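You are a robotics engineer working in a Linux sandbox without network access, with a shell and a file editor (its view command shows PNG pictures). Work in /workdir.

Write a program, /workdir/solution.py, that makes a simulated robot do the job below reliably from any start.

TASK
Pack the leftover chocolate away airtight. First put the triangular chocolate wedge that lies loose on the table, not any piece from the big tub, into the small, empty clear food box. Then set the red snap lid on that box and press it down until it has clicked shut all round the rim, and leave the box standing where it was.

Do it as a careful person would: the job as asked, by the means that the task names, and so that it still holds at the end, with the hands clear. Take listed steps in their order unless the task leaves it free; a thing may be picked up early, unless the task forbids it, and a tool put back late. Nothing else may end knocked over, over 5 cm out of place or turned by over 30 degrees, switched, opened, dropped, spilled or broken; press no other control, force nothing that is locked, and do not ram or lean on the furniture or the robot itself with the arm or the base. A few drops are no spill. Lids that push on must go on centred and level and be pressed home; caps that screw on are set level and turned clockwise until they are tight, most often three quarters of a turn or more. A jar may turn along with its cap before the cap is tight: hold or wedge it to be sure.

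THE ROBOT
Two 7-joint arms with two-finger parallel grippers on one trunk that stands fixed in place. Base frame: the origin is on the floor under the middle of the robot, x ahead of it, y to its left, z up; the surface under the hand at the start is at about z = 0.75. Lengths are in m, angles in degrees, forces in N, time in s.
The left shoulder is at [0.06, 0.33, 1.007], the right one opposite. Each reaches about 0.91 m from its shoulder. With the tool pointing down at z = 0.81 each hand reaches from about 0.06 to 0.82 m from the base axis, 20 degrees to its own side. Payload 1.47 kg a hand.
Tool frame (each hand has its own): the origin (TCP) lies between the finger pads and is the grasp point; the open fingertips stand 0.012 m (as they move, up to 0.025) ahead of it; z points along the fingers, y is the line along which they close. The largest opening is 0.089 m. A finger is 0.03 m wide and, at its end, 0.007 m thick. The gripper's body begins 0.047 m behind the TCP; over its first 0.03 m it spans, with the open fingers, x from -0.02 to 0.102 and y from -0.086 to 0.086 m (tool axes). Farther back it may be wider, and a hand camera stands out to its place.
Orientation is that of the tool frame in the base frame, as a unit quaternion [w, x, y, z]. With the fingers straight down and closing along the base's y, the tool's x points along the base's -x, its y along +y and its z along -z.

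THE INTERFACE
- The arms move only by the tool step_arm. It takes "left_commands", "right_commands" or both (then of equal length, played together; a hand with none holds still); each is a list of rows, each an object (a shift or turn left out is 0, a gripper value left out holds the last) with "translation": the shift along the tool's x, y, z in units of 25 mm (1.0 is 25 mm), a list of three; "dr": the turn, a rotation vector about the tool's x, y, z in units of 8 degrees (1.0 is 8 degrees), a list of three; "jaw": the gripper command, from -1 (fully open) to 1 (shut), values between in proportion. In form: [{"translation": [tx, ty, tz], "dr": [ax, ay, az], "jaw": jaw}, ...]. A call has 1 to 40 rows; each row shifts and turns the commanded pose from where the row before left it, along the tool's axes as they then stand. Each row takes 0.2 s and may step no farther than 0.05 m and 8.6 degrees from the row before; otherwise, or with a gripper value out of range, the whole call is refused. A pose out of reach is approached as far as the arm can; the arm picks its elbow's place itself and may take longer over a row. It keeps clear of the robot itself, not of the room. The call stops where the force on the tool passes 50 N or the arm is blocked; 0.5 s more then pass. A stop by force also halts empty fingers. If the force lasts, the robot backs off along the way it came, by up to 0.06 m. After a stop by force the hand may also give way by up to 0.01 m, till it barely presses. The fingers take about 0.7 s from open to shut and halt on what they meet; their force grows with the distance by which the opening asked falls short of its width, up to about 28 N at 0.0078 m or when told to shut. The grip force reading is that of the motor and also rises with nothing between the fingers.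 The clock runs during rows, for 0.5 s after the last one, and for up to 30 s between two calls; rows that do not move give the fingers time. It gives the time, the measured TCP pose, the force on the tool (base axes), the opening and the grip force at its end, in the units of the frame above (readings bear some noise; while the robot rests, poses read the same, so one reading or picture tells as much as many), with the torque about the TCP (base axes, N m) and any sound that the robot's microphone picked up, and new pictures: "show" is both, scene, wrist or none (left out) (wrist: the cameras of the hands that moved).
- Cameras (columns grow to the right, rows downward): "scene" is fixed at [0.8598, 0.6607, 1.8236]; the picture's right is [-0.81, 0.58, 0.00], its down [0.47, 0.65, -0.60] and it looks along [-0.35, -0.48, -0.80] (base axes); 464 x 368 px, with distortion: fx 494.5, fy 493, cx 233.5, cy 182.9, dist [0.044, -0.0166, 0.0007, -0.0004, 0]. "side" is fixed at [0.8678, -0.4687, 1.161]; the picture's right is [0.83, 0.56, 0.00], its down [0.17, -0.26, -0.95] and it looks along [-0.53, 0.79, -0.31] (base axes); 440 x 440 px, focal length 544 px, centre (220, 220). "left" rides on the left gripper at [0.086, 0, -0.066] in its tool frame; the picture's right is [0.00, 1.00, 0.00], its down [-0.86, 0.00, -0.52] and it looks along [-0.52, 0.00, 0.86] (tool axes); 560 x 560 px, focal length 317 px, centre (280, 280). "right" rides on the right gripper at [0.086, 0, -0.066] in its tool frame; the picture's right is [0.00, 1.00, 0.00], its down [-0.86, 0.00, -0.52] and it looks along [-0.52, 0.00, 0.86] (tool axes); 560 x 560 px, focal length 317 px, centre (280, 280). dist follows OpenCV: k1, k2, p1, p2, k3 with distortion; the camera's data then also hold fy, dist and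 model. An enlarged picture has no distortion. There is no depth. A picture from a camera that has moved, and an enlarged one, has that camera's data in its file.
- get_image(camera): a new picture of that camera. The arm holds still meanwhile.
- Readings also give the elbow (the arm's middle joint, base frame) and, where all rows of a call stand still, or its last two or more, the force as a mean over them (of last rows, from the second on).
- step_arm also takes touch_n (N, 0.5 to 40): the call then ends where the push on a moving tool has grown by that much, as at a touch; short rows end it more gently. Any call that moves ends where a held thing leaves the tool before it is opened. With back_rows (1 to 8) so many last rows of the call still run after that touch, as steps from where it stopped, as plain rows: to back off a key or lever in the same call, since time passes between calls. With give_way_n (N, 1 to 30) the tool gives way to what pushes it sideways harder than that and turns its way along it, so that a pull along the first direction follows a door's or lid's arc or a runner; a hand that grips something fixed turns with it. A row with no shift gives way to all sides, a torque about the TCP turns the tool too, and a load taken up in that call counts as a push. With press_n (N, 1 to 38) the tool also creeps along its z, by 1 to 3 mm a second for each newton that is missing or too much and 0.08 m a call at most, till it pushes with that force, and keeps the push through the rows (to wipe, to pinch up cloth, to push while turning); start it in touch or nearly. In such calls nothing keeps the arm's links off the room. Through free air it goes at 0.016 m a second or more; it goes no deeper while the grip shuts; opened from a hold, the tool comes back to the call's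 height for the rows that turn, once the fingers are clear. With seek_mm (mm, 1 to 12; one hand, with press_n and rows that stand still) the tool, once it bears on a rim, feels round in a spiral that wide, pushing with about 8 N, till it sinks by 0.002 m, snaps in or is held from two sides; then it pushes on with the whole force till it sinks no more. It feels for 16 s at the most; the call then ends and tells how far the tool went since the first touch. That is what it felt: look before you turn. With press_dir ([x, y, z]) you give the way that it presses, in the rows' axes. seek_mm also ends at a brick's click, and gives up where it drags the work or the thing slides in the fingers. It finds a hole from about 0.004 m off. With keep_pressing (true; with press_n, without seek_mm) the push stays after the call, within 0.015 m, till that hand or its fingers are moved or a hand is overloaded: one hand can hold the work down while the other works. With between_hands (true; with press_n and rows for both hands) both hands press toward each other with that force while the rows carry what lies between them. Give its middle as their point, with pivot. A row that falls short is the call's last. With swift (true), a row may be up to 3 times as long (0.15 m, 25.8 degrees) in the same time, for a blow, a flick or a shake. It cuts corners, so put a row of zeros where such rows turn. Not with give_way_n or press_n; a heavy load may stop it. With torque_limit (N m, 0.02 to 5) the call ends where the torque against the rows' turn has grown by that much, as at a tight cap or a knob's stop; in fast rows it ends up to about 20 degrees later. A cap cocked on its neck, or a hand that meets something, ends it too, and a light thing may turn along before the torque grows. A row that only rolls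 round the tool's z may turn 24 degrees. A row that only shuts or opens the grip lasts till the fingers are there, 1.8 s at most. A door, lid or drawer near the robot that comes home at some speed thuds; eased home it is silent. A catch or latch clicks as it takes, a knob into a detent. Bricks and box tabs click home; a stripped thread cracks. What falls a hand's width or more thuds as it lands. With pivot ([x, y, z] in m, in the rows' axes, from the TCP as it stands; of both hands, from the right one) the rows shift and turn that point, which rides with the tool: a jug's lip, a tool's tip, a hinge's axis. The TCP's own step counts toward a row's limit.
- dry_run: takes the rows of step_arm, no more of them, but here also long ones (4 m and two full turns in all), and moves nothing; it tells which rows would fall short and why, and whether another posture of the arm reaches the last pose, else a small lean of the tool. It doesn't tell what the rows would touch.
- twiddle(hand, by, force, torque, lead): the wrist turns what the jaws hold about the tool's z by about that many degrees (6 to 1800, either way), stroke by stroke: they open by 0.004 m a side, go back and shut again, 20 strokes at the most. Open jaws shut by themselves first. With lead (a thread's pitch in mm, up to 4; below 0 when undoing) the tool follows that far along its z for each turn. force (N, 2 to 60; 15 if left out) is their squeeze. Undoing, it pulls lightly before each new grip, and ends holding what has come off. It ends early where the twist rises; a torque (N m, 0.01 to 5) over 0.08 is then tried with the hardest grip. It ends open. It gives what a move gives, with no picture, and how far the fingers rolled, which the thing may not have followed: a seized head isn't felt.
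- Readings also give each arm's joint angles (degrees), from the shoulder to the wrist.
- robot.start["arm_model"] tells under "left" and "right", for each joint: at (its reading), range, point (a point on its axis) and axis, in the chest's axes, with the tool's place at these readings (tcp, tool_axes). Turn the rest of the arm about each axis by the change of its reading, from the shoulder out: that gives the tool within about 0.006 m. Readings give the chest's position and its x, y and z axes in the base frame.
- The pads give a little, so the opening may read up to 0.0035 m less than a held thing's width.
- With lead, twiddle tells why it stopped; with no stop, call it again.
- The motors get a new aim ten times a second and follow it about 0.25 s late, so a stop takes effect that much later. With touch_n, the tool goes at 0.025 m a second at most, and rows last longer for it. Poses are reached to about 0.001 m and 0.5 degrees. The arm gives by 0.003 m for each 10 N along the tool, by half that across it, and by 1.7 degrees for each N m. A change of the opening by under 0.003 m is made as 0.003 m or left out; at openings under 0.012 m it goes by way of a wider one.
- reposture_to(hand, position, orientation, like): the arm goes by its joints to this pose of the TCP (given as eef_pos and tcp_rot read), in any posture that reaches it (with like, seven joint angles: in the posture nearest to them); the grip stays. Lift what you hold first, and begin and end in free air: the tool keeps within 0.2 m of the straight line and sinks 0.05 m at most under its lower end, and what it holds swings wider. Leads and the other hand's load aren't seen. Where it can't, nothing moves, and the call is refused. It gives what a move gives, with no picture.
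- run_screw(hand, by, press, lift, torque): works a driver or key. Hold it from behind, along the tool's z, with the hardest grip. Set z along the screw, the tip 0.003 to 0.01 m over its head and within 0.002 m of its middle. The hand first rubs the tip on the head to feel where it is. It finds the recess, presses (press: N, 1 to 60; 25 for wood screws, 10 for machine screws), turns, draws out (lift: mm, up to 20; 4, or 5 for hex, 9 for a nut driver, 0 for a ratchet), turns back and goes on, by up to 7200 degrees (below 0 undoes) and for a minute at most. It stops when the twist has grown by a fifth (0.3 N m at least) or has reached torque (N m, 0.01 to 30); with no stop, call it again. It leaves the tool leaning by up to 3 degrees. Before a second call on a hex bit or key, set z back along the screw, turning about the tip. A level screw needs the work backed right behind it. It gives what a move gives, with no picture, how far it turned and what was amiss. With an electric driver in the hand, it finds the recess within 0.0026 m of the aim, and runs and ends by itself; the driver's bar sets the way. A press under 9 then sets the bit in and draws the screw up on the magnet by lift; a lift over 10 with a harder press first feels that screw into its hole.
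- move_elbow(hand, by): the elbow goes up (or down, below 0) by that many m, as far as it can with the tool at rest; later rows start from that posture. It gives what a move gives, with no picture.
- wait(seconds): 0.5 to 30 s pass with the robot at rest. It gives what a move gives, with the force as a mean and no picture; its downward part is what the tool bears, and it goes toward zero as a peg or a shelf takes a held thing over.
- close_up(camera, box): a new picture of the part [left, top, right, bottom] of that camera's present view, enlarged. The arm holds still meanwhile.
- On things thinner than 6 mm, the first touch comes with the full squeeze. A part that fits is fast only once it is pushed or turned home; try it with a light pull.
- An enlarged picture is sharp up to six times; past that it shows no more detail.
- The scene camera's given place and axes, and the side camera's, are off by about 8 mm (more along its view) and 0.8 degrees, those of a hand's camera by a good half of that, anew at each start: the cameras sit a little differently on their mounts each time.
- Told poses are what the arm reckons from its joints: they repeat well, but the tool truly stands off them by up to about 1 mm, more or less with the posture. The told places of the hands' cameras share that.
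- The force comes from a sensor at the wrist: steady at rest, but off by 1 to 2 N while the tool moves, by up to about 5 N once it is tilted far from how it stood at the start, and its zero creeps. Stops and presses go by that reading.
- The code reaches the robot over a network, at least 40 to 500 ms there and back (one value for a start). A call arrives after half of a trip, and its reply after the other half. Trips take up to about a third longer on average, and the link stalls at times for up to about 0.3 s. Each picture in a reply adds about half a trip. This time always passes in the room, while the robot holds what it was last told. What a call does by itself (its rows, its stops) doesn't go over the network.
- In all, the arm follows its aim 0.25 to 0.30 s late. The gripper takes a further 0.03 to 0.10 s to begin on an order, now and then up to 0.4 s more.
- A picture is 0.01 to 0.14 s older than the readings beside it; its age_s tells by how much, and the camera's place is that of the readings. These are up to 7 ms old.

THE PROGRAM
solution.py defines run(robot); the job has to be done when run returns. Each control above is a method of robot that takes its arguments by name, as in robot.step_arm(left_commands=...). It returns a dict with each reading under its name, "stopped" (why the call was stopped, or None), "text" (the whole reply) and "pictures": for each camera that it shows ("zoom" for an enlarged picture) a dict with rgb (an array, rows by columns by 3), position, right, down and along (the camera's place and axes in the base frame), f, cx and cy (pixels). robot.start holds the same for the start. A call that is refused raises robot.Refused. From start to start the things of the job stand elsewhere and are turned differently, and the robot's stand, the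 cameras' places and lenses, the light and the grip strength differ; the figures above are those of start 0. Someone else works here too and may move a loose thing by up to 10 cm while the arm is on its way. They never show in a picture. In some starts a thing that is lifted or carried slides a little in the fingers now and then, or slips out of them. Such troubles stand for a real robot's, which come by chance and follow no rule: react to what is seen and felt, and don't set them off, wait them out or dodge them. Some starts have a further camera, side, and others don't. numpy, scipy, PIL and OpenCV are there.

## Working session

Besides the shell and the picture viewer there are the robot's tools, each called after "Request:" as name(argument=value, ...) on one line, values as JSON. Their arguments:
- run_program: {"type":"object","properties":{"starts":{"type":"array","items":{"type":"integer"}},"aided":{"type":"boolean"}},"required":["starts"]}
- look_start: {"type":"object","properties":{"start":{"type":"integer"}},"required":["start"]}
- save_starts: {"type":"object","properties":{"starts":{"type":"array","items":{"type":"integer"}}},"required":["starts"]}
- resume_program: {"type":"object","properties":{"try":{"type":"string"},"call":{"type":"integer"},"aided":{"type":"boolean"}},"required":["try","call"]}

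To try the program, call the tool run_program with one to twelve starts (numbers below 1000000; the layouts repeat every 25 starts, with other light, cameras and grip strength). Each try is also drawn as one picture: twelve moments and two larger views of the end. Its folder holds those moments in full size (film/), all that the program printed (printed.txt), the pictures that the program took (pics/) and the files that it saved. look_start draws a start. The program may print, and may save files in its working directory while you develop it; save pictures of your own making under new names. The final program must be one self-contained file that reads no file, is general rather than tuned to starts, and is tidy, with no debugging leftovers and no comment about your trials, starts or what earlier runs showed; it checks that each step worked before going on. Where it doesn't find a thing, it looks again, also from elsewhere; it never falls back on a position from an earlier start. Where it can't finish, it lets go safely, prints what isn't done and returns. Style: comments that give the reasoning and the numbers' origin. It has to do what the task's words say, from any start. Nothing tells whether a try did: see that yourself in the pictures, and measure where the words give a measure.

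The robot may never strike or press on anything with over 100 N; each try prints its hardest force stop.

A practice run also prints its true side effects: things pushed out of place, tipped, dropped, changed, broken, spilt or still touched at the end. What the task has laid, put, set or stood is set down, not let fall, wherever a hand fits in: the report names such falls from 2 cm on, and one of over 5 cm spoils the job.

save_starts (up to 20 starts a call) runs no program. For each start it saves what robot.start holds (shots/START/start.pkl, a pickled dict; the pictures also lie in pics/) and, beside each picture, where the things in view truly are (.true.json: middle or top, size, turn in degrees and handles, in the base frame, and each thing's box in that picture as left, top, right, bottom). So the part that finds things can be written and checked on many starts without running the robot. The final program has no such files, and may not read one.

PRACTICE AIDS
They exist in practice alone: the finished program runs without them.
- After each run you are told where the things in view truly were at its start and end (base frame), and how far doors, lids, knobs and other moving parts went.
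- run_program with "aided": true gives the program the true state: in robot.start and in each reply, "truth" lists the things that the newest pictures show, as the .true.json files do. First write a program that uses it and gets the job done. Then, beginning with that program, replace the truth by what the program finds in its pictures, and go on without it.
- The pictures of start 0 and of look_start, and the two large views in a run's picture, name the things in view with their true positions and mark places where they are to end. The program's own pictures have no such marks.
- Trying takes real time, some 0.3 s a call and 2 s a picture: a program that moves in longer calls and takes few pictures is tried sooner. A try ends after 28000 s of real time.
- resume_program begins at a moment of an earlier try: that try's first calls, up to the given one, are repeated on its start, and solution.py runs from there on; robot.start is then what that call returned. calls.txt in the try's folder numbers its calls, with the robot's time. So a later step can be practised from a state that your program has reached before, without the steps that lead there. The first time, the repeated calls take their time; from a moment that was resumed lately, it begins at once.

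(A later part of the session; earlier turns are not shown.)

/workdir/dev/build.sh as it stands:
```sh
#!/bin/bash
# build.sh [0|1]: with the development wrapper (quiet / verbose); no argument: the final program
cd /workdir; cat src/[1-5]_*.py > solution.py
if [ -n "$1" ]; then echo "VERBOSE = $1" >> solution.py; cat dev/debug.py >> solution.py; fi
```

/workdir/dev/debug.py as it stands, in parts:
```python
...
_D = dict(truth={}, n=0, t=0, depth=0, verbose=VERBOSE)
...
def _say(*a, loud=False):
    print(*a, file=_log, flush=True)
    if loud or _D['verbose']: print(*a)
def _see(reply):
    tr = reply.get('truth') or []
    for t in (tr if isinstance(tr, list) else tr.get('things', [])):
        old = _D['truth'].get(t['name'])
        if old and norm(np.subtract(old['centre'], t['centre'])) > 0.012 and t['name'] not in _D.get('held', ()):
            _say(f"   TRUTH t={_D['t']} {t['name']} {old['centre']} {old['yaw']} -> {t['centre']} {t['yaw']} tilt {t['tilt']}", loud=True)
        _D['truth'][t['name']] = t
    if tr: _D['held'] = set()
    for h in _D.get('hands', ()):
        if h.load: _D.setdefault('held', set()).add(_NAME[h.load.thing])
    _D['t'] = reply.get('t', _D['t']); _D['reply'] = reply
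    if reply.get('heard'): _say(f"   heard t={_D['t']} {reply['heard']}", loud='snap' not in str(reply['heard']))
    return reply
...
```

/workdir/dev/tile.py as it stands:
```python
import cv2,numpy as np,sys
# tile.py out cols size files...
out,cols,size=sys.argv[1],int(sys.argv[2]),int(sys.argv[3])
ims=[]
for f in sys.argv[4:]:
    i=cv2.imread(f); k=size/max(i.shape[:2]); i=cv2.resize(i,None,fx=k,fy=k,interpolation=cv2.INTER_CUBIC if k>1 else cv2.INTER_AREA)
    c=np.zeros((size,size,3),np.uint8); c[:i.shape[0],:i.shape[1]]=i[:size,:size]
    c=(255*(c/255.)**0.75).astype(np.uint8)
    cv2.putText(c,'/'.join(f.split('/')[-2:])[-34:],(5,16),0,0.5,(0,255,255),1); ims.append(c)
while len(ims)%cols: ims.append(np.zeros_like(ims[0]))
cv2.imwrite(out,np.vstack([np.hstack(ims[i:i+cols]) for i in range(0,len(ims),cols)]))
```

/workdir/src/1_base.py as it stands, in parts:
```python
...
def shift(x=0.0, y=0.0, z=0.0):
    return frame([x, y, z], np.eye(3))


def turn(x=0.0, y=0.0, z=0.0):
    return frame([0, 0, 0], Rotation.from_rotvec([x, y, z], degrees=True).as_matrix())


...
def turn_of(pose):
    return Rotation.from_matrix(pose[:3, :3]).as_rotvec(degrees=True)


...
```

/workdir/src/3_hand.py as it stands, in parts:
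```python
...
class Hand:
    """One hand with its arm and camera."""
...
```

View /workdir/view/a.png

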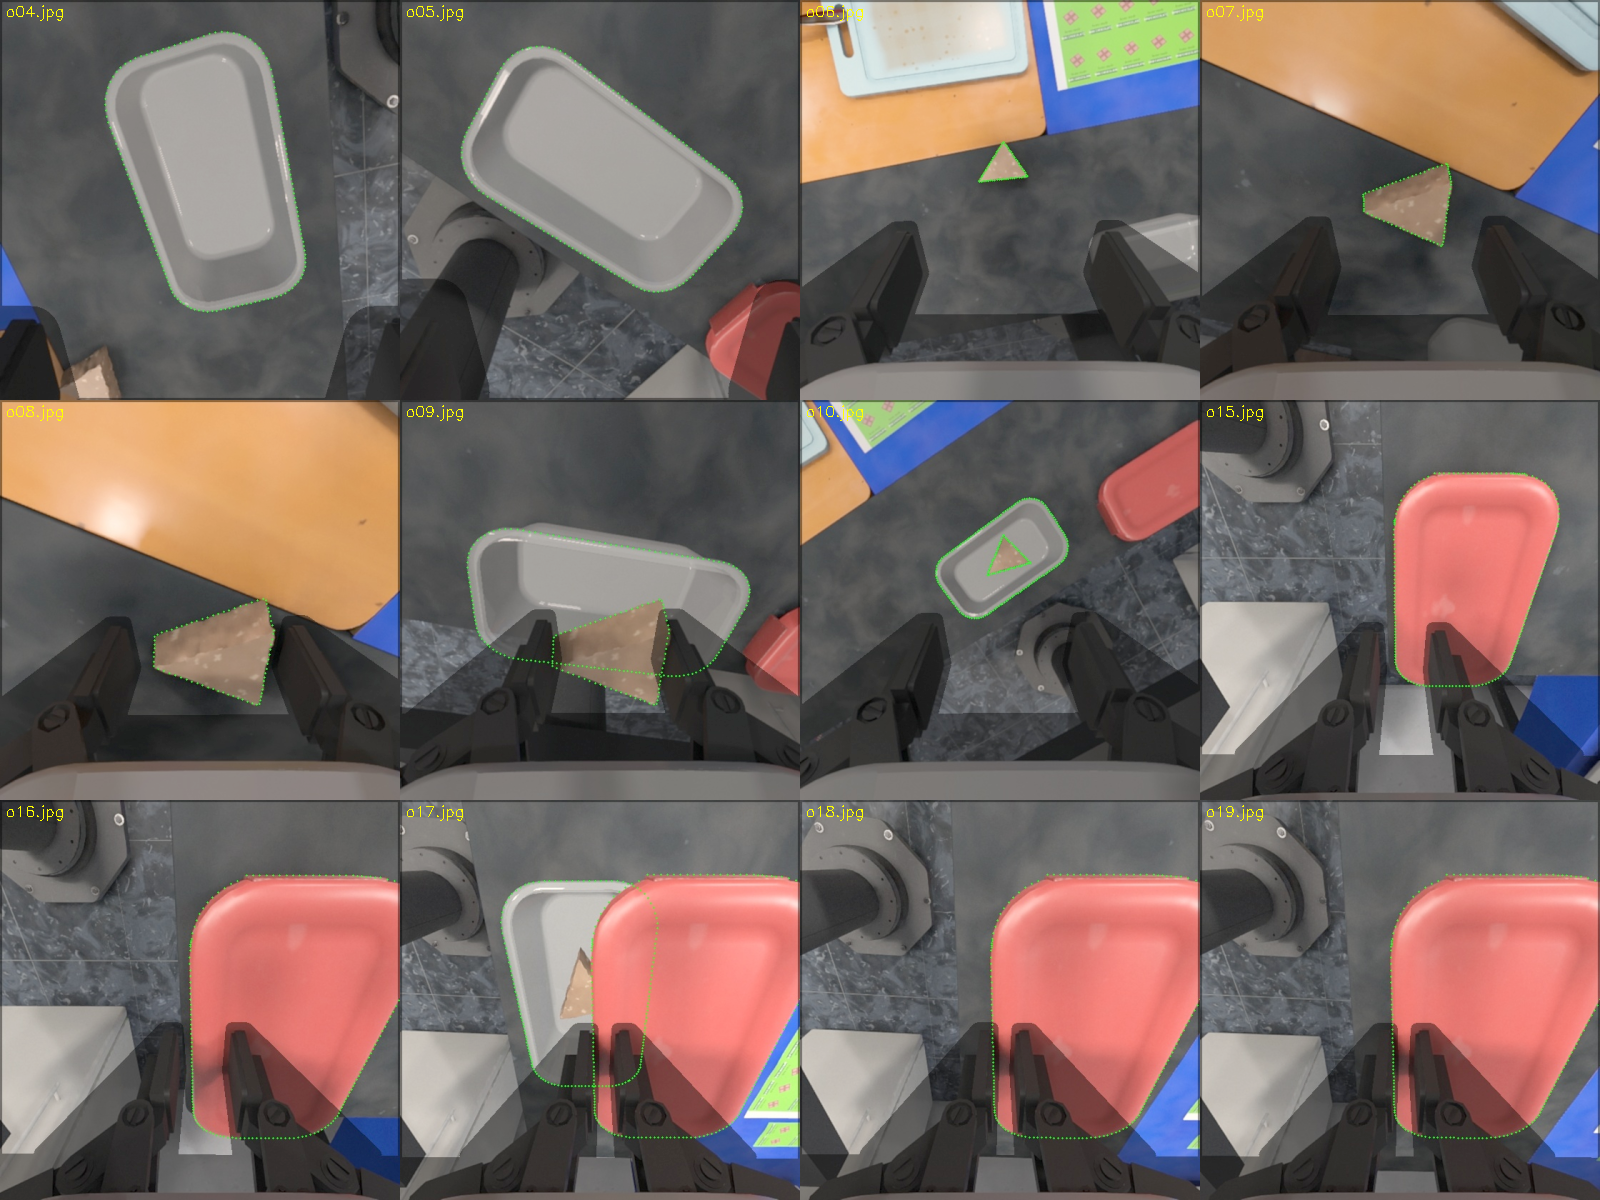

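```bash
cd /workdir && cat >> dev/debug.py <<'E'
_play = Hand.play
def play(self, rows, **k):
    cmd = getattr(self, '_cmd', None); before = self.pose
    if cmd is None: cmd = self.pose
    for r in rows: cmd = cmd @ shift(*np.multiply(r.get('translation', [0, 0, 0]), 0.025)) @ turn(*np.multiply(r.get('dr', [0, 0, 0]), 8))
    self._cmd = None
    r = _play(self, rows, **k)
    if not r and 'press_n' not in k: self._cmd = cmd
    _say(f"     mv {len(rows)} d {np.round(1000 * (self.pose - before)[:3, 3], 1)} off {np.round(1000 * (self.pose - cmd)[:3, 3], 1)} {np.round(turn_of(self.pose @ inv(cmd)), 2)} {'STOP' if r else ''} at {np.round(self.pose[:3, 3], 4)}") if not _D['verbose'] else 0
    return r
Hand.play = play
_unwind = Hand.unwind
def unwind(self):
    _unwind(self); self._cmd = self.home
Hand.unwind = unwind
E
dev/build.sh 0
```

```text
(no output)
```

Request:
run_program(starts=[0,1,2,3,4,5,6,8], aided=true)

```text
start 0: the program crashed; ended at 47 s after 19 calls; force stops 0; side effects: none; picture: runs/027_start0/film.png
truly, at the start (base frame, m): chocolate wedge middle [0.698, 0.156, 0.761], turned 20.0 degrees; food box middle [0.519, 0.143, 0.78], turned -170.0 degrees; lid middle [0.6, -0.023, 0.768], turned -90.0 degrees
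truly, at the end (base frame, m): chocolate wedge middle [0.698, 0.156, 0.761], turned 20.0 degrees; food box middle [0.519, 0.143, 0.78], turned -170.0 degrees; lid middle [0.6, -0.023, 0.768], turned -90.0 degrees; cartridge lever middle [0.919, 0.237, 0.784], slid to 0.034 (shut 0.0, open 0.034); chopping board middle [0.858, 0.325, 0.754], turned -93.0 degrees; foil wrapper middle [0.918, 0.073, 0.751], its own corners [[0.869, 0.081, 0.751], [0.897, 0.028, 0.751], [0.967, 0.065, 0.75], [0.939, 0.118, 0.751]], 100% lying open; gas knob middle [0.919, 0.293, 0.798], turned to 0.0 degrees (shut 0.0, open 170.0); foil wrapper middle [0.921, 0.067, 0.751], its own corners [[0.871, 0.063, 0.751], [0.911, 0.018, 0.751], [0.971, 0.07, 0.751], [0.932, 0.116, 0.751]], 100% lying open; foil wrapper middle [0.924, 0.065, 0.751], its own corners [[0.874, 0.067, 0.751], [0.908, 0.018, 0.751], [0.974, 0.062, 0.751], [0.94, 0.112, 0.751]], 100% lying open; label sheet middle [0.953, 0.034, 0.75], its own corners [[0.751, 0.178, 0.75], [0.757, -0.119, 0.751], [1.155, -0.111, 0.75], [1.149, 0.186, 0.75]], 100% lying open; label strip middle [0.852, -0.162, 0.751], its own corners [[0.8, -0.131, 0.75], [0.804, -0.199, 0.75], [0.904, -0.193, 0.75], [0.9, -0.126, 0.75]], 100% lying open; gold pouch middle [0.988, -0.052, 0.751], its own corners [[0.917, -0.021, 0.75], [0.931, -0.106, 0.751], [1.059, -0.083, 0.751], [1.045, 0.001, 0.751]], 100% lying open; cartridge cover middle [1.067, 0.24, 0.832], turned to -0.0 degrees (shut 0.0, open 100.0); gold pouch middle [0.991, -0.06, 0.751], its own corners [[0.918, -0.032, 0.751], [0.936, -0.116, 0.751], [1.063, -0.089, 0.75], [1.046, -0.005, 0.751]], 100% lying open; gold pouch middle [0.995, -0.072, 0.752], its own corners [[0.921, -0.049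, 0.752], [0.944, -0.131, 0.751], [1.069, -0.095, 0.75], [1.046, -0.013, 0.751]], 100% lying open; gold pouch middle [0.984, -0.102, 0.751], its own corners [[0.916, -0.064, 0.751], [0.922, -0.15, 0.75], [1.052, -0.141, 0.75], [1.046, -0.055, 0.75]], 100% lying open
truly, parts that move: cartridge lever slides from 0 (shut) to 34 (open) mm: 34 at the start, 34 to 34 on the way, 34 at the end; gas knob turns from 0 (shut) to 170 (open) degrees: 0 at the start, 0 to 0 on the way, 0 at the end; cartridge cover turns from 0 (shut) to 100 (open) degrees: -0 at the start, -0 to -0 on the way, -0 at the end
Traceback (most recent call last):
  File "solution.py", line 1227, in run
    _run(_Spy(robot)); _say(f"end t={_D['t']} pictures {_D['n']}", loud=True)
    ~~~~^^^^^^^^^^^^^
  File "solution.py", line 1137, in run
    job.work()
    ~~~~~~~~^^
  File "solution.py", line 1118, in work
    self.pack_wedge()
    ~~~~~~~~~~~~~~~^^
  File "solution.py", line 1039, in pack_wedge
    plan = self.take(WEDGE)
  File "solution.py", line 1222, in g
    _say(f"{name} t={_D['t']} {self.hand.side}", *[getattr(x, 'name', x) for x in a if not isinstance(x, np.ndarray)]); return f(self, *a, **k)
                                                                                                                               ~^^^^^^^^^^^^^^^
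  File "solution.py", line 957, in take
    hand.travel(shift(z=0.045) @ self.places[thing] @ grip.pose)
    ~~~~~~~~~~~^^^^^^^^^^^^^^^^^^^^^^^^^^^^^^^^^^^^^^^^^^^^^^^^^
  File "solution.py", line 626, in travel
    self.move(at_height(goal, CLEAR))
    ~~~~~~~~~^^^^^^^^^^^^^^^^^^^^^^^^
  File "solution.py", line 607, in move
    stopped = self.play(self.rows_to(goal, stride or usual, twist) + [STILL])
  File "solution.py", line 1234, in play
    r = _play(self, rows, **k)
  File "solution.py", line 585, in play
    stopped = self.note(self.robot.step_arm(**commands, **options))["stopped"]
                        ~~~~~~~~~~~~~~~~~~~^^^^^^^^^^^^^^^^^^^^^^^
  File "solution.py", line 1166, in <lambda>
    def __getattr__(self, name): return lambda **k: _see(getattr(self.r, name)(**k))
                                                    ~~~~^^^^^^^^^^^^^^^^^^^^^^^^^^^^
  File "solution.py", line 1156, in _see
    _say(f"   TRUTH t={_D['t']} {t['name']} {old['centre']} {old['yaw']} -> {t['centre']} {t['yaw']} tilt {t['tilt']}", loud=True)
                                                             ~~~^^^^^^^
KeyError: 'yaw'

start 1: the program crashed; ended at 101 s after 41 calls; force stops 0; side effects: none; picture: runs/027_start1/film.png
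truly, at the start (base frame, m): chocolate wedge middle [0.627, 0.454, 0.761], turned -30.0 degrees; food box middle [0.594, 0.235, 0.78], turned 159.0 degrees; lid middle [0.6, -0.104, 0.768], turned -90.0 degrees
truly, at the end (base frame, m): chocolate wedge middle [0.605, 0.238, 0.765], turned 54.0 degrees; food box middle [0.594, 0.235, 0.78], turned 159.0 degrees; lid middle [0.6, -0.104, 0.768], turned -90.0 degrees; label strip middle [0.852, -0.212, 0.751], its own corners [[0.8, -0.181, 0.75], [0.804, -0.249, 0.75], [0.904, -0.243, 0.75], [0.9, -0.176, 0.75]], 100% lying open; foil wrapper middle [0.918, 0.023, 0.751], its own corners [[0.869, 0.031, 0.751], [0.897, -0.022, 0.751], [0.967, 0.015, 0.75], [0.939, 0.068, 0.751]], 100% lying open; foil wrapper middle [0.921, 0.017, 0.751], its own corners [[0.871, 0.013, 0.751], [0.911, -0.032, 0.751], [0.971, 0.02, 0.751], [0.932, 0.066, 0.751]], 100% lying open; foil wrapper middle [0.924, 0.015, 0.751], its own corners [[0.874, 0.017, 0.751], [0.908, -0.032, 0.751], [0.974, 0.012, 0.751], [0.94, 0.062, 0.751]], 100% lying open; label sheet middle [0.953, -0.016, 0.75], its own corners [[0.751, 0.128, 0.75], [0.757, -0.169, 0.751], [1.155, -0.161, 0.75], [1.149, 0.136, 0.75]], 100% lying open; kitchen scale middle [0.825, -0.44, 0.759], turned -90.0 degrees; gold pouch middle [0.984, -0.152, 0.751], its own corners [[0.916, -0.114, 0.751], [0.922, -0.2, 0.75], [1.052, -0.191, 0.75], [1.046, -0.105, 0.75]], 100% lying open; gold pouch middle [0.988, -0.102, 0.751], its own corners [[0.917, -0.071, 0.75], [0.931, -0.156, 0.751], [1.059, -0.133, 0.751], [1.045, -0.049, 0.751]], 100% lying open
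truly, parts that move: gas knob turns from 0 (shut) to 170 (open) degrees: 0 at the start, 0 to 0 on the way, 0 at the end; cartridge lever slides from 0 (shut) to 34 (open) mm: 34 at the start, 34 to 34 on the way, 34 at the end
   TRUTH t=59.1 chocolate wedge [0.627, 0.456, 0.762] -29.0 -> [0.625, 0.456, 0.837] -29.0 tilt 0
Traceback (most recent call last):
  File "solution.py", line 1227, in run
    _run(_Spy(robot)); _say(f"end t={_D['t']} pictures {_D['n']}", loud=True)
    ~~~~^^^^^^^^^^^^^
  File "solution.py", line 1137, in run
    job.work()
    ~~~~~~~~^^
  File "solution.py", line 1120, in work
    self.lay_lid()
    ~~~~~~~~~~~~^^
  File "solution.py", line 1062, in lay_lid
    plan = self.take(LID)
  File "solution.py", line 1222, in g
    _say(f"{name} t={_D['t']} {self.hand.side}", *[getattr(x, 'name', x) for x in a if not isinstance(x, np.ndarray)]); return f(self, *a, **k)
                                                                                                                               ~^^^^^^^^^^^^^^^
  File "solution.py", line 957, in take
    hand.travel(shift(z=0.045) @ self.places[thing] @ grip.pose)
    ~~~~~~~~~~~^^^^^^^^^^^^^^^^^^^^^^^^^^^^^^^^^^^^^^^^^^^^^^^^^
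  File "solution.py", line 626, in travel
    self.move(at_height(goal, CLEAR))
    ~~~~~~~~~^^^^^^^^^^^^^^^^^^^^^^^^
  File "solution.py", line 607, in move
    stopped = self.play(self.rows_to(goal, stride or usual, twist) + [STILL])
  File "solution.py", line 1234, in play
    r = _play(self, rows, **k)
  File "solution.py", line 585, in play
    stopped = self.note(self.robot.step_arm(**commands, **options))["stopped"]
                        ~~~~~~~~~~~~~~~~~~~^^^^^^^^^^^^^^^^^^^^^^^
  File "solution.py", line 1166, in <lambda>
    def __getattr__(self, name): return lambda **k: _see(getattr(self.r, name)(**k))
                                                    ~~~~^^^^^^^^^^^^^^^^^^^^^^^^^^^^
  File "solution.py", line 1156, in _see
    _say(f"   TRUTH t={_D['t']} {t['name']} {old['centre']} {old['yaw']} -> {t['centre']} {t['yaw']} tilt {t['tilt']}", loud=True)
                                                             ~~~^^^^^^^
KeyError: 'yaw'

start 2: the program crashed; ended at 188 s after 89 calls; force stops 0; side effects: none; picture: runs/027_start2/film.png
truly, at the start (base frame, m): chocolate wedge middle [0.568, 0.103, 0.761], turned 140.0 degrees; food box middle [0.699, 0.049, 0.78], turned 118.0 degrees; lid middle [0.687, -0.2, 0.768], turned -90.0 degrees
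truly, at the end (base frame, m): chocolate wedge middle [0.691, 0.056, 0.765], turned -167.0 degrees; food box middle [0.699, 0.049, 0.78], turned 118.0 degrees; lid middle [0.699, 0.049, 0.811], turned -63.0 degrees; foil wrapper middle [0.968, 0.023, 0.751], its own corners [[0.919, 0.031, 0.751], [0.947, -0.022, 0.751], [1.017, 0.015, 0.75], [0.989, 0.068, 0.751]], 100% lying open; foil wrapper middle [0.971, 0.017, 0.751], its own corners [[0.921, 0.013, 0.751], [0.961, -0.032, 0.751], [1.021, 0.02, 0.751], [0.982, 0.066, 0.751]], 100% lying open; foil wrapper middle [0.974, 0.015, 0.751], its own corners [[0.924, 0.017, 0.751], [0.958, -0.032, 0.751], [1.024, 0.012, 0.751], [0.99, 0.062, 0.751]], 100% lying open; cartridge lever middle [0.969, 0.187, 0.784], slid to 0.034 (shut 0.0, open 0.034); chopping board middle [0.908, 0.275, 0.754], turned -93.0 degrees; label sheet middle [1.003, -0.016, 0.75], its own corners [[0.801, 0.128, 0.75], [0.807, -0.169, 0.751], [1.205, -0.161, 0.75], [1.199, 0.136, 0.75]], 100% lying open; gas knob middle [0.969, 0.243, 0.798], turned to 0.0 degrees (shut 0.0, open 170.0); cartridge cover middle [1.117, 0.19, 0.832], turned to -0.0 degrees (shut 0.0, open 100.0)
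truly, parts that move: cartridge lever slides from 0 (shut) to 34 (open) mm: 34 at the start, 34 to 34 on the way, 34 at the end; gas knob turns from 0 (shut) to 170 (open) degrees: 0 at the start, 0 to 0 on the way, 0 at the end; cartridge cover turns from 0 (shut) to 100 (open) degrees: -0 at the start, -0 to -0 on the way, -0 at the end
   TRUTH t=53.0 chocolate wedge [0.568, 0.102, 0.761] 141.0 -> [0.568, 0.102, 0.836] 141.0 tilt 0
   TRUTH t=118.6 lid [0.689, -0.2, 0.768] -90.0 -> [0.688, -0.201, 0.844] -90.0 tilt 0
  SETBACK t=123.8 after v16 the lid slipped out of the fingers
Setback: the lid slipped out of the fingers.
   TRUTH t=145.6 lid [0.687, -0.114, 0.768] -84.0 -> [0.686, -0.113, 0.844] -83.0 tilt 0
Traceback (most recent call last):
  File "solution.py", line 1227, in run
    _run(_Spy(robot)); _say(f"end t={_D['t']} pictures {_D['n']}", loud=True)
    ~~~~^^^^^^^^^^^^^
  File "solution.py", line 1137, in run
    job.work()
    ~~~~~~~~^^
  File "solution.py", line 1122, in work
    self.press_lid()
    ~~~~~~~~~~~~~~^^
  File "solution.py", line 1084, in press_lid
    self.press(along, force)
    ~~~~~~~~~~^^^^^^^^^^^^^^
  File "solution.py", line 1222, in g
    _say(f"{name} t={_D['t']} {self.hand.side}", *[getattr(x, 'name', x) for x in a if not isinstance(x, np.ndarray)]); return f(self, *a, **k)
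                                                                                                                               ~^^^^^^^^^^^^^^^
  File "solution.py", line 1099, in press
    hand.travel(shift(z=0.035) @ tool)
    ~~~~~~~~~~~^^^^^^^^^^^^^^^^^^^^^^^
  File "solution.py", line 626, in travel
    self.move(at_height(goal, CLEAR))
    ~~~~~~~~~^^^^^^^^^^^^^^^^^^^^^^^^
  File "solution.py", line 607, in move
    stopped = self.play(self.rows_to(goal, stride or usual, twist) + [STILL])
  File "solution.py", line 1234, in play
    r = _play(self, rows, **k)
  File "solution.py", line 585, in play
    stopped = self.note(self.robot.step_arm(**commands, **options))["stopped"]
                        ~~~~~~~~~~~~~~~~~~~^^^^^^^^^^^^^^^^^^^^^^^
  File "solution.py", line 1166, in <lambda>
    def __getattr__(self, name): return lambda **k: _see(getattr(self.r, name)(**k))
                                                    ~~~~^^^^^^^^^^^^^^^^^^^^^^^^^^^^
  File "solution.py", line 1156, in _see
    _say(f"   TRUTH t={_D['t']} {t['name']} {old['centre']} {old['yaw']} -> {t['centre']} {t['yaw']} tilt {t['tilt']}", loud=True)
                                                             ~~~^^^^^^^
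KeyError: 'yaw'

start 3: the program crashed; ended at 32 s after 12 calls; force stops 0; side effects: none; picture: runs/027_start3/film.png
truly, at the start (base frame, m): chocolate wedge middle [0.715, 0.282, 0.761], turned 116.0 degrees; food box middle [0.707, -0.056, 0.78], turned -82.0 degrees; lid middle [0.544, -0.2, 0.768], turned -90.0 degrees
truly, at the end (base frame, m): chocolate wedge middle [0.715, 0.282, 0.761], turned 116.0 degrees; food box middle [0.707, -0.056, 0.78], turned -82.0 degrees; lid middle [0.544, -0.2, 0.768], turned -90.0 degrees; label strip middle [0.902, -0.212, 0.751], its own corners [[0.85, -0.181, 0.75], [0.854, -0.249, 0.75], [0.954, -0.243, 0.75], [0.95, -0.176, 0.75]], 100% lying open; foil wrapper middle [0.968, 0.023, 0.751], its own corners [[0.919, 0.031, 0.751], [0.947, -0.022, 0.751], [1.017, 0.015, 0.75], [0.989, 0.068, 0.751]], 100% lying open; foil wrapper middle [0.971, 0.017, 0.751], its own corners [[0.921, 0.013, 0.751], [0.961, -0.032, 0.751], [1.021, 0.02, 0.751], [0.982, 0.066, 0.751]], 100% lying open; foil wrapper middle [0.974, 0.015, 0.751], its own corners [[0.924, 0.017, 0.751], [0.958, -0.032, 0.751], [1.024, 0.012, 0.751], [0.99, 0.062, 0.751]], 100% lying open; label sheet middle [1.003, -0.016, 0.75], its own corners [[0.801, 0.128, 0.75], [0.807, -0.169, 0.751], [1.205, -0.161, 0.75], [1.199, 0.136, 0.75]], 100% lying open; cartridge lever middle [0.969, 0.187, 0.784], slid to 0.034 (shut 0.0, open 0.034); gold pouch middle [1.038, -0.102, 0.751], its own corners [[0.967, -0.071, 0.75], [0.981, -0.156, 0.751], [1.109, -0.133, 0.751], [1.095, -0.049, 0.751]], 100% lying open; gold pouch middle [1.041, -0.11, 0.751], its own corners [[0.968, -0.082, 0.751], [0.986, -0.166, 0.751], [1.113,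 -0.139, 0.75], [1.096, -0.055, 0.751]], 100% lying open; gold pouch middle [1.034, -0.152, 0.751], its own corners [[0.966, -0.114, 0.751], [0.972, -0.2, 0.75], [1.102, -0.191, 0.75], [1.096, -0.105, 0.75]], 100% lying open; gold pouch middle [1.045, -0.122, 0.752], its own corners [[0.971, -0.099, 0.752], [0.994, -0.181, 0.751], [1.119, -0.146, 0.75], [1.096, -0.063, 0.751]], 100% lying open; gas knob middle [0.969, 0.243, 0.798], turned to 0.0 degrees (shut 0.0, open 170.0); chopping board middle [0.908, 0.275, 0.754], turned -93.0 degrees
truly, parts that move: cartridge lever slides from 0 (shut) to 34 (open) mm: 34 at the start, 34 to 34 on the way, 34 at the end; gas knob turns from 0 (shut) to 170 (open) degrees: 0 at the start, 0 to 0 on the way, 0 at the end
Traceback (most recent call last):
  File "solution.py", line 1227, in run
    _run(_Spy(robot)); _say(f"end t={_D['t']} pictures {_D['n']}", loud=True)
    ~~~~^^^^^^^^^^^^^
  File "solution.py", line 1137, in run
    job.work()
    ~~~~~~~~^^
  File "solution.py", line 1118, in work
    self.pack_wedge()
    ~~~~~~~~~~~~~~~^^
  File "solution.py", line 1039, in pack_wedge
    plan = self.take(WEDGE)
  File "solution.py", line 1222, in g
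    _say(f"{name} t={_D['t']} {self.hand.side}", *[getattr(x, 'name', x) for x in a if not isinstance(x, np.ndarray)]); return f(self, *a, **k)
                                                                                                                               ~^^^^^^^^^^^^^^^
  File "solution.py", line 950, in take
    self.calibrate()
    ~~~~~~~~~~~~~~^^
  File "solution.py", line 923, in calibrate
    view = self.view_of(top_of(BOX, sighting.pose), 0.24, spin, lean, 0.115)
  File "solution.py", line 866, in view_of
    self.hand.travel(pose)
    ~~~~~~~~~~~~~~~~^^^^^^
  File "solution.py", line 627, in travel
    self.move(goal)
    ~~~~~~~~~^^^^^^
  File "solution.py", line 607, in move
    stopped = self.play(self.rows_to(goal, stride or usual, twist) + [STILL])
  File "solution.py", line 1234, in play
    r = _play(self, rows, **k)
  File "solution.py", line 585, in play
    stopped = self.note(self.robot.step_arm(**commands, **options))["stopped"]
                        ~~~~~~~~~~~~~~~~~~~^^^^^^^^^^^^^^^^^^^^^^^
  File "solution.py", line 1166, in <lambda>
    def __getattr__(self, name): return lambda **k: _see(getattr(self.r, name)(**k))
                                                    ~~~~^^^^^^^^^^^^^^^^^^^^^^^^^^^^
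  File "solution.py", line 1156, in _see
    _say(f"   TRUTH t={_D['t']} {t['name']} {old['centre']} {old['yaw']} -> {t['centre']} {t['yaw']} tilt {t['tilt']}", loud=True)
                                                             ~~~^^^^^^^
KeyError: 'yaw'

start 4: the program ran to its end; ended at 220 s after 118 calls; force stops 0; side effects: none; picture: runs/027_start4/film.png
truly, at the start (base frame, m): chocolate wedge middle [0.661, 0.259, 0.761], turned 143.0 degrees; food box middle [0.517, 0.192, 0.78], turned -81.0 degrees; lid middle [0.6, -0.086, 0.768], turned -90.0 degrees
truly, at the end (base frame, m): chocolate wedge middle [0.517, 0.203, 0.765], turned 172.0 degrees; food box middle [0.521, 0.192, 0.78], turned -81.0 degrees; lid middle [0.521, 0.192, 0.809], turned -81.0 degrees
   TRUTH t=48.4 chocolate wedge [0.66, 0.259, 0.761] 143.0 -> [0.66, 0.258, 0.836] 143.0 tilt 0
   TRUTH t=90.6 lid [0.599, -0.087, 0.773] -90.0 -> [0.613, -0.087, 0.773] -91.0 tilt 13
  SETBACK t=91.7 after v13 the grip on the lid is wrong
Setback: the grip on the lid is wrong.
   TRUTH t=130.9 lid [0.617, -0.086, 0.769] -90.0 -> [0.617, -0.087, 0.844] -90.0 tilt 1
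Done.
end t=219.5 pictures 27

start 5: the program ran to its end; ended at 226 s after 135 calls; force stops 0; side effects: none; picture: runs/027_start5/film.png
truly, at the start (base frame, m): chocolate wedge middle [0.697, 0.175, 0.761], turned 101.0 degrees; food box middle [0.516, 0.154, 0.78], turned -151.0 degrees; lid middle [0.6, -0.037, 0.768], turned -90.0 degrees
truly, at the end (base frame, m): chocolate wedge middle [0.525, 0.16, 0.765], turned 104.0 degrees; food box middle [0.519, 0.152, 0.78], turned -151.0 degrees
   TRUTH t=49.3 chocolate wedge [0.697, 0.175, 0.761] 102.0 -> [0.697, 0.175, 0.836] 101.0 tilt 0
  SETBACK t=91.1 after v13 the grip on the lid is wrong
Setback: the grip on the lid is wrong.
   TRUTH t=109.7 lid [0.602, -0.037, 0.773] -89.0 -> [0.616, -0.038, 0.774] -91.0 tilt 13
  SETBACK t=110.9 after v16 the grip on the lid is wrong
Setback: the grip on the lid is wrong.
   TRUTH t=129.3 lid [0.62, -0.038, 0.773] -90.0 -> [0.634, -0.04, 0.773] -93.0 tilt 12
  SETBACK t=130.6 after v19 the grip on the lid is wrong
Setback: the grip on the lid is wrong.
   TRUTH t=150.6 lid [0.634, -0.039, 0.768] -92.0 -> [0.634, -0.04, 0.844] -92.0 tilt 0
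Done.
end t=226.4 pictures 30

start 6: the program ran to its end; ended at 309 s after 151 calls; force stops 1, the hardest at 50 N; side effects: none; picture: runs/027_start6/film.png
truly, at the start (base frame, m): chocolate wedge middle [0.665, 0.241, 0.761], turned 172.0 degrees; food box middle [0.553, 0.087, 0.78], turned 171.0 degrees; lid middle [0.55, -0.174, 0.768], turned -90.0 degrees
truly, at the end (base frame, m): chocolate wedge middle [0.542, 0.103, 0.765], turned -114.0 degrees; food box middle [0.558, 0.11, 0.78], turned 172.0 degrees
truly, parts that move: kitchen scale tare button slides from 0 (shut) to 2 (open) mm: -0 at the start, -0 to -0 on the way, -0 at the end; gas knob turns from 0 (shut) to 170 (open) degrees: 0 at the start, 0 to 0 on the way, 0 at the end; cartridge lever slides from 0 (shut) to 34 (open) mm: 34 at the start, 34 to 34 on the way, 34 at the end; cartridge cover turns from 0 (shut) to 100 (open) degrees: -0 at the start, -0 to -0 on the way, -0 at the end
   TRUTH t=52.8 chocolate wedge [0.665, 0.241, 0.761] 172.0 -> [0.665, 0.241, 0.836] 172.0 tilt 0
  SETBACK t=72.7 after v9 the wedge slipped out of the fingers
Setback: the wedge slipped out of the fingers.
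  SETBACK t=84.9 after v12 the wedge is not where it was seen
Setback: the wedge is not where it was seen.
  SETBACK t=98.9 after v14 the left hand fell short
Setback: the left hand fell short.
  SETBACK t=100.2 after v14 the left hand was stopped: stopped in row 4 (left hand): the held thing left the tool; the commanded pose is now the measured one
Setback: the left hand was stopped: stopped in row 4 (left hand): the held thing left the tool; the commanded pose is now the measured one.
  SETBACK t=116.8 after v15 the left hand was stopped: stopped in row 3 (left hand): the force on the tool passed its limit at 50 N (the readings are from after the stop); the commanded pose is now the measured one
Setback: the left hand was stopped: stopped in row 3 (left hand): the force on the tool passed its limit at 50 N (the readings are from after the stop); the commanded pose is now the measured one.
   TRUTH t=125.8 chocolate wedge [0.538, 0.086, 0.765] -113.0 -> [0.543, 0.103, 0.765] -114.0 tilt 0
   TRUTH t=125.8 food box [0.553, 0.087, 0.78] 171.0 -> [0.559, 0.111, 0.78] 172.0 tilt 0
  SETBACK t=127.5 after v16 the left hand fell short
Setback: the left hand fell short.
  SETBACK t=151.6 after v19 the wedge has moved
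Setback: the wedge has moved.
  SETBACK t=171.4 after v22 the wedge has moved
Setback: the wedge has moved.
  SETBACK t=194.0 after v25 the wedge has moved
Setback: the wedge has moved.
  SETBACK t=215.2 after v28 the wedge has moved
Setback: the wedge has moved.
  SETBACK t=236.5 after v31 the wedge has moved
Setback: the wedge has moved.
  SETBACK t=257.6 after v34 the wedge has moved
Setback: the wedge has moved.
  SETBACK t=280.5 after v37 the wedge has moved
Setback: the wedge has moved.
  SETBACK t=301.7 after v40 the wedge has moved
Setback: the wedge has moved.
Not done.
end t=308.5 pictures 40

start 8: the program ran to its end; ended at 245 s after 131 calls; force stops 0; side effects: none; picture: runs/027_start8/film.png
truly, at the start (base frame, m): chocolate wedge middle [0.525, 0.477, 0.761], turned -11.0 degrees; food box middle [0.734, 0.251, 0.78], turned -82.0 degrees; lid middle [0.65, -0.098, 0.768], turned -90.0 degrees
truly, at the end (base frame, m): chocolate wedge middle [0.745, 0.242, 0.765], turned -8.0 degrees; food box middle [0.737, 0.251, 0.78], turned -82.0 degrees
   TRUTH t=52.1 chocolate wedge [0.525, 0.478, 0.761] -11.0 -> [0.523, 0.478, 0.837] -11.0 tilt 0
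   TRUTH t=99.7 lid [0.648, -0.098, 0.773] -90.0 -> [0.663, -0.098, 0.774] -90.0 tilt 13
  SETBACK t=101.0 after v13 the grip on the lid is wrong
Setback: the grip on the lid is wrong.
   TRUTH t=121.5 lid [0.664, -0.098, 0.773] -90.0 -> [0.675, -0.099, 0.768] -92.0 tilt 0
  SETBACK t=122.9 after v16 the grip on the lid is wrong
Setback: the grip on the lid is wrong.
   TRUTH t=143.5 lid [0.676, -0.099, 0.768] -92.0 -> [0.675, -0.099, 0.844] -92.0 tilt 0
Done.
end t=245.2 pictures 30
```

```bash
cd /workdir && sed -i "s/        old = _D\['truth'\].get(t\['name'\])/        if t['name'] not in _NAME.values(): continue\n        old = _D['truth'].get(t['name'])/" dev/debug.py; sed -n '/take.*lid/,/v14/p' runs/027_start4/log.txt | cut -c1-170; echo; sed -n '/v8 /,/v17/p' runs/027_start6/log.txt | cut -c1-170; cd runs;  python ../dev/tile.py ../view/a.png 4 400 027_start4/o1{2,3}.jpg 027_start5/o1{2,3}.jpg 027_start6/o{09,10,14,15}.jpg
```

```text
take t=73.5 left lid
     mv 9 d [  93.  -254.8  -32.2] off [ 0.8 -0.1 -0.7] [-0.   -0.25  0.13]  at [ 0.5593 -0.0477  0.9644]
 v11 locate lid seen 1.00 sup 1.00 col 1.00 at [ 0.6004 -0.0864  0.7507] yaw 89.9 tilt 0.3 err [ 0.3 -0.5  1. ] -0.1 truetilt 0
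     mv 1 d [0.  0.5 0.2] off [ 0.8  0.4 -0.5] [-0.02 -0.24  0.24]  at [ 0.5593 -0.0472  0.9646]
     mv 12 d [ -1.6 -39.2 -83.9] off [0.7 0.5 0.2] [-0.26  0.14  0.27]  at [ 0.5577 -0.0864  0.8807]
     mv 3 d [  1.2  -0.1 -37. ] off [ 1.2  0.4 -0.1] [-0.27 -0.04  0.22]  at [ 0.5589 -0.0865  0.8437]
 v12 confirm lid seen 0.86 sup 0.96 col 1.00 at [ 0.6003 -0.0869  0.7501] yaw 89.9 tilt 0.1 err [ 0.3 -0.8  0.4] -0.1 truetilt 0 
     mv 6 d [ -0.6   0.2 -34.6] off [1.2 0.7 0.5] [ 0.04 -0.33  0.16]  at [ 0.5583 -0.0863  0.8091]
     mv 14 d [ -0.4  -0.4 -10.7] off [0.9 0.7 3.4] [ 0.01 -0.29  0.11] STOP at [ 0.5579 -0.0867  0.7984]
     mv 3 d [ 0.2 -0.1  0. ] off [-0.2 -0.1  2.9] [-0.02  0.04 -0.06] STOP at [ 0.5581 -0.0868  0.7984]
  feel True t=89.2 z 0.7984 short 2.9 F [-0.6, 0.6, 0.8] w 0.0281
 v13 confirm lid seen 0.65 sup 0.96 col 0.97 at [ 0.6003 -0.0875  0.7495] yaw 90.0 tilt 0.1 err [ 0.2 -1.5 -0.2] -0.0 truetilt 0 
     mv 1 d [-0.1 -0.1  0.2] off [-0.1 -0.1  0.2] [-0.  0. -0.]  at [ 0.558  -0.0869  0.7986]
   TRUTH t=90.6 lid [0.599, -0.087, 0.773] -90.0 -> [0.613, -0.087, 0.773] -91.0 tilt 13
     mv 1 d [0.1 0.  0.2] off [ 0.  -0.1  0.4] [-0.  0. -0.]  at [ 0.5581 -0.0869  0.7988]
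  SETBACK t=91.7 after v13 the grip on the lid is wrong
     mv 8 d [-0.2  0.5 80.4] off [-0.2  0.4 -0.4] [-0.  0. -0.]  at [ 0.5579 -0.0864  0.8792]
take t=93.9 left lid
     mv 20 d [-208.8  585.9  171.3] off [-1.1 -0.1  0.1] [-0.23  0.34  0.23]  at [0.3491 0.4995 1.0505]
     mv 21 d [130.7 654.1 -55.1] off [-1.7  0.7 -0.5] [-0.09  0.07  0.31]  at [0.4815 0.1522 0.996 ]
 v14 locate box seen 1.00 sup 1.00 col 1.00 at [0.5175 0.1985 0.75  ] yaw 98.7 tilt 0.0 err [0.5 6.5 0.5] -0.3 truetilt 0

 v8 confirm wedge seen 1.00 sup 0.99 col 0.99 at [0.6715 0.2435 0.75  ] yaw 172.3 tilt 0.0 err [-1.1  0.5  0.3] 0.3 truetilt 0 
     mv 1 d [0.  0.  0.3] off [-0.3  0.1  0.2] [-0.03  0.06  0.39]  at [0.6718 0.2332 0.7756]
   TRUTH t=52.8 chocolate wedge [0.665, 0.241, 0.761] 172.0 -> [0.665, 0.241, 0.836] 172.0 tilt 0
     mv 11 d [ 0.  -0.5 74.4] off [-0.2 -0.3 -0.4] [-0.03  0.06  0.39]  at [0.6718 0.2327 0.85  ]
     mv 15 d [-120.6 -148.4    0.4] off [ 0.1 -0.3 -0.4] [ 0.21  0.22 -0.08]  at [0.5512 0.0843 0.8504]
 v9 look_past wedge seen 0.64 sup 1.00 col 0.98 at [0.5414 0.0883 0.8191] yaw -124.2 tilt 2.1 err [-0.8 -1.3 -1.5] 0.8 truetilt 3 
 v9 aim box seen 0.62 sup 0.94 col 1.00 at [0.5522 0.0869 0.75  ] yaw -8.9 tilt 0.0 err [-0.8 -0.1  0.5] 0.1 truetilt 0 
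     mv 2 d [ 0.  -1.5  7.5] off [-0.  -0.6 -0.2] [0.2  0.06 0.22]  at [0.5512 0.0828 0.8579]
     mv 39 d [ -0.4   0.1 -64.9] off [-0.6 -0.6 11.2] [ 0.18 -0.1  -0.11] STOP at [0.5508 0.0829 0.793 ]
     mv 6 d [ 0.3 -0.2  0. ] off [-0.2 -0.5 11.3] [-0.01 -0.16 -0.18] STOP at [0.5511 0.0827 0.793 ]
  feel True t=69.8 z 0.7930 short 11.3 F [-0.1, -0.1, 0.9] w 0.0552
  SETBACK t=72.7 after v9 the wedge slipped out of the fingers
     mv 3 d [-0.2  0.1 22.3] off [-0.2  0.1  0.2] [-0. -0. -0.]  at [0.5506 0.0832 0.8802]
take t=74.0 left wedge
     mv 16 d [ 68.3 167.7  78.5] off [0.  0.  0.3] [ 0.19 -0.26  0.13]  at [0.6189 0.2509 0.9587]
 v10 locate wedge NONE
     mv 7 d [10.5 25.3 49. ] off [-0.4 -0.3 -0.6] [ 0.02 -0.16 -0.11]  at [0.6294 0.2762 1.0077]
 v11 locate wedge NONE
     mv 13 d [ -6.8 -52.8   1.4] off [ 0.1 -0.4 -0.1] [-0.02 -0.09  0.05]  at [0.6226 0.2234 1.0091]
 v12 locate wedge NONE
  SETBACK t=84.9 after v12 the wedge is not where it was seen
take t=84.9 left wedge
     mv 6 d [-96.2 106.3  96.4] off [-0.4 -0.7 -0.5] [ 0.09 -0.27  0.06]  at [0.5264 0.3297 1.1055]
 v13 locate wedge seen 1.00 sup 0.77 col 0.72 at [0.5377 0.0919 0.75  ] yaw -113.6 tilt 0.0 err [-1.5 -2.  -3.7] -0.6 truetilt 0
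     mv 9 d [ -37.6 -214.2 -146. ] off [-0.5 -0.8 -0.1] [ 0.07 -0.14  0.11]  at [0.4888 0.1155 0.9595]
 v14 locate wedge seen 1.00 sup 1.00 col 0.67 at [0.539  0.0944 0.75  ] yaw -113.8 tilt 0.0 err [-0.2  0.5 -3.7] -0.8 truetilt 0
     mv 1 d [ 0.   0.1 -0.1] off [-0.5 -0.7 -0.2] [ 0.07 -0.14  0.11]  at [0.4888 0.1156 0.9594]
     mv 5 d [ 42.8 -26.6 -80. ] off [-0.4 -0.5 -0.8] [-0.01  0.   -0.13]  at [0.5316 0.089  0.8794]
     mv 3 d [  2.3  -1.1 -50.7] off [ 1.7 -1.6  5.8] [-0.23 -0.42 -0.  ]  at [0.5339 0.0879 0.8287]
     mv 2 d [0.3 0.1 0.7] off [ 4.2 -2.6 13.1] [-0.09 -0.8   0.01]  at [0.5342 0.088  0.8294]
  SETBACK t=98.9 after v14 the left hand fell short
     mv 6 d [-3.9  2.7 21. ] off [ -0.4   0.2 -16.5] [-0.04 -0.11 -0.24] STOP at [0.5303 0.0907 0.8504]
  SETBACK t=100.2 after v14 the left hand was stopped: stopped in row 4 (left hand): the held thing left the tool; the commanded pose is now the measured one
     mv 4 d [-0.4 -0.1 29.4] off [-0.4 -0.1 -0.2] [0.03 0.11 0.  ]  at [0.5299 0.0906 0.8798]
take t=101.7 left wedge
     mv 8 d [-90.6 204.5  84.6] off [-0.9 -0.3 -0.4] [0.03 0.11 0.11]  at [0.4393 0.2951 0.9644]
     mv 13 d [ 140.3 -381.8  -94.8] off [0.1 0.6 0.4] [-0.04  0.08  0.26]  at [0.4902 0.1185 0.9557]
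     mv 2 d [ 0.7 -0.6  1.8] off [-0.2  0.5 -0.8] [ 0.04  0.07 -0.08]  at [0.4909 0.1179 0.9575]
 v15 locate wedge seen 1.00 sup 0.89 col 0.66 at [0.5372 0.096  0.75  ] yaw -113.9 tilt 0.0 err [-0.1  1.1 -3.7] 0.1 truetilt 0
     mv 1 d [0. 0. 0.] off [-0.2  0.5 -0.8] [ 0.04  0.07 -0.08]  at [0.4909 0.1179 0.9575]
     mv 5 d [ 39.3 -27.9 -76.8] off [ 0.1 -0.1 -0.1] [ 0.04  0.07 -0.12]  at [0.5302 0.09   0.8807]
     mv 3 d [ -1.    0.1 -51.5] off [-0.7 -0.5  6.9] [ 0.07  0.18 -0.15] STOP at [0.5292 0.0901 0.8292]
  SETBACK t=116.8 after v15 the left hand was stopped: stopped in row 3 (left hand): the force on the tool passed its limit at 50 N (the readings are from after the stop)
     mv 6 d [ 1.  -0.1 50.4] off [ 1.  -0.1 -0.4] [-0.03 -0.11  0.11]  at [0.5302 0.09   0.8796]
take t=118.7 left wedge
     mv 5 d [-41.   29.8  79.4] off [ 0.8  0.2 -0.1] [0.13 0.   0.08]  at [0.4892 0.1198 0.959 ]
 v16 locate wedge seen 1.00 sup 1.00 col 0.79 at [0.536  0.0955 0.75  ] yaw -113.0 tilt 0.0 err [-0.1  0.6 -3.7] 1.0 truetilt 0
     mv 1 d [ 0.4  0.3 -0.1] off [ 1.2  0.5 -0.2] [0.13 0.   0.08]  at [0.4896 0.1201 0.9589]
     mv 5 d [ 39.1 -30.7 -78.3] off [1.1 0.1 0.3] [0.19 0.22 0.05]  at [0.5287 0.0894 0.8806]
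     mv 3 d [  1.7  -2.7 -50.8] off [ 2.6 -2.9  8. ] [-0.48 -0.09  0.01]  at [0.5304 0.0867 0.8298]
   TRUTH t=125.8 chocolate wedge [0.538, 0.086, 0.765] -113.0 -> [0.543, 0.103, 0.765] -114.0 tilt 0
   TRUTH t=125.8 food box [0.553, 0.087, 0.78] 171.0 -> [0.559, 0.111, 0.78] 172.0 tilt 0
     mv 2 d [ -2.1   6.  -14.3] off [ 2.1 -0.3  1.3] [ 0.11 -0.11  0.09]  at [0.5283 0.0927 0.8155]
  SETBACK t=127.5 after v16 the left hand fell short
     mv 7 d [-1.3  0.6 63. ] off [ 0.7  0.2 -0.2] [ 0.22 -0.14  0.09]  at [0.527  0.0933 0.8785]
take t=129.7 left wedge
     mv 8 d [-87.8 203.2  85. ] off [ 0.8 -0.4 -0.4] [ 0.11 -0.11  0.09]  at [0.4392 0.2965 0.9635]
     mv 13 d [ 140.3 -379.   -94.5] off [0.2 1.6 0.4] [-0.08 -0.09  0.15]  at [0.4894 0.1211 0.9565]
     mv 2 d [-1.4 -2.9  1.9] off [0.1 0.7 0.2] [-0.04  0.28 -0.06]  at [0.488  0.1182 0.9584]
 v17 locate wedge seen 1.00 sup 1.00 col 0.88 at [0.5424 0.112  0.75  ] yaw -114.0 tilt 0.0 err [ 0.2  1.1 -3.7] 0.0 truetilt 0
```

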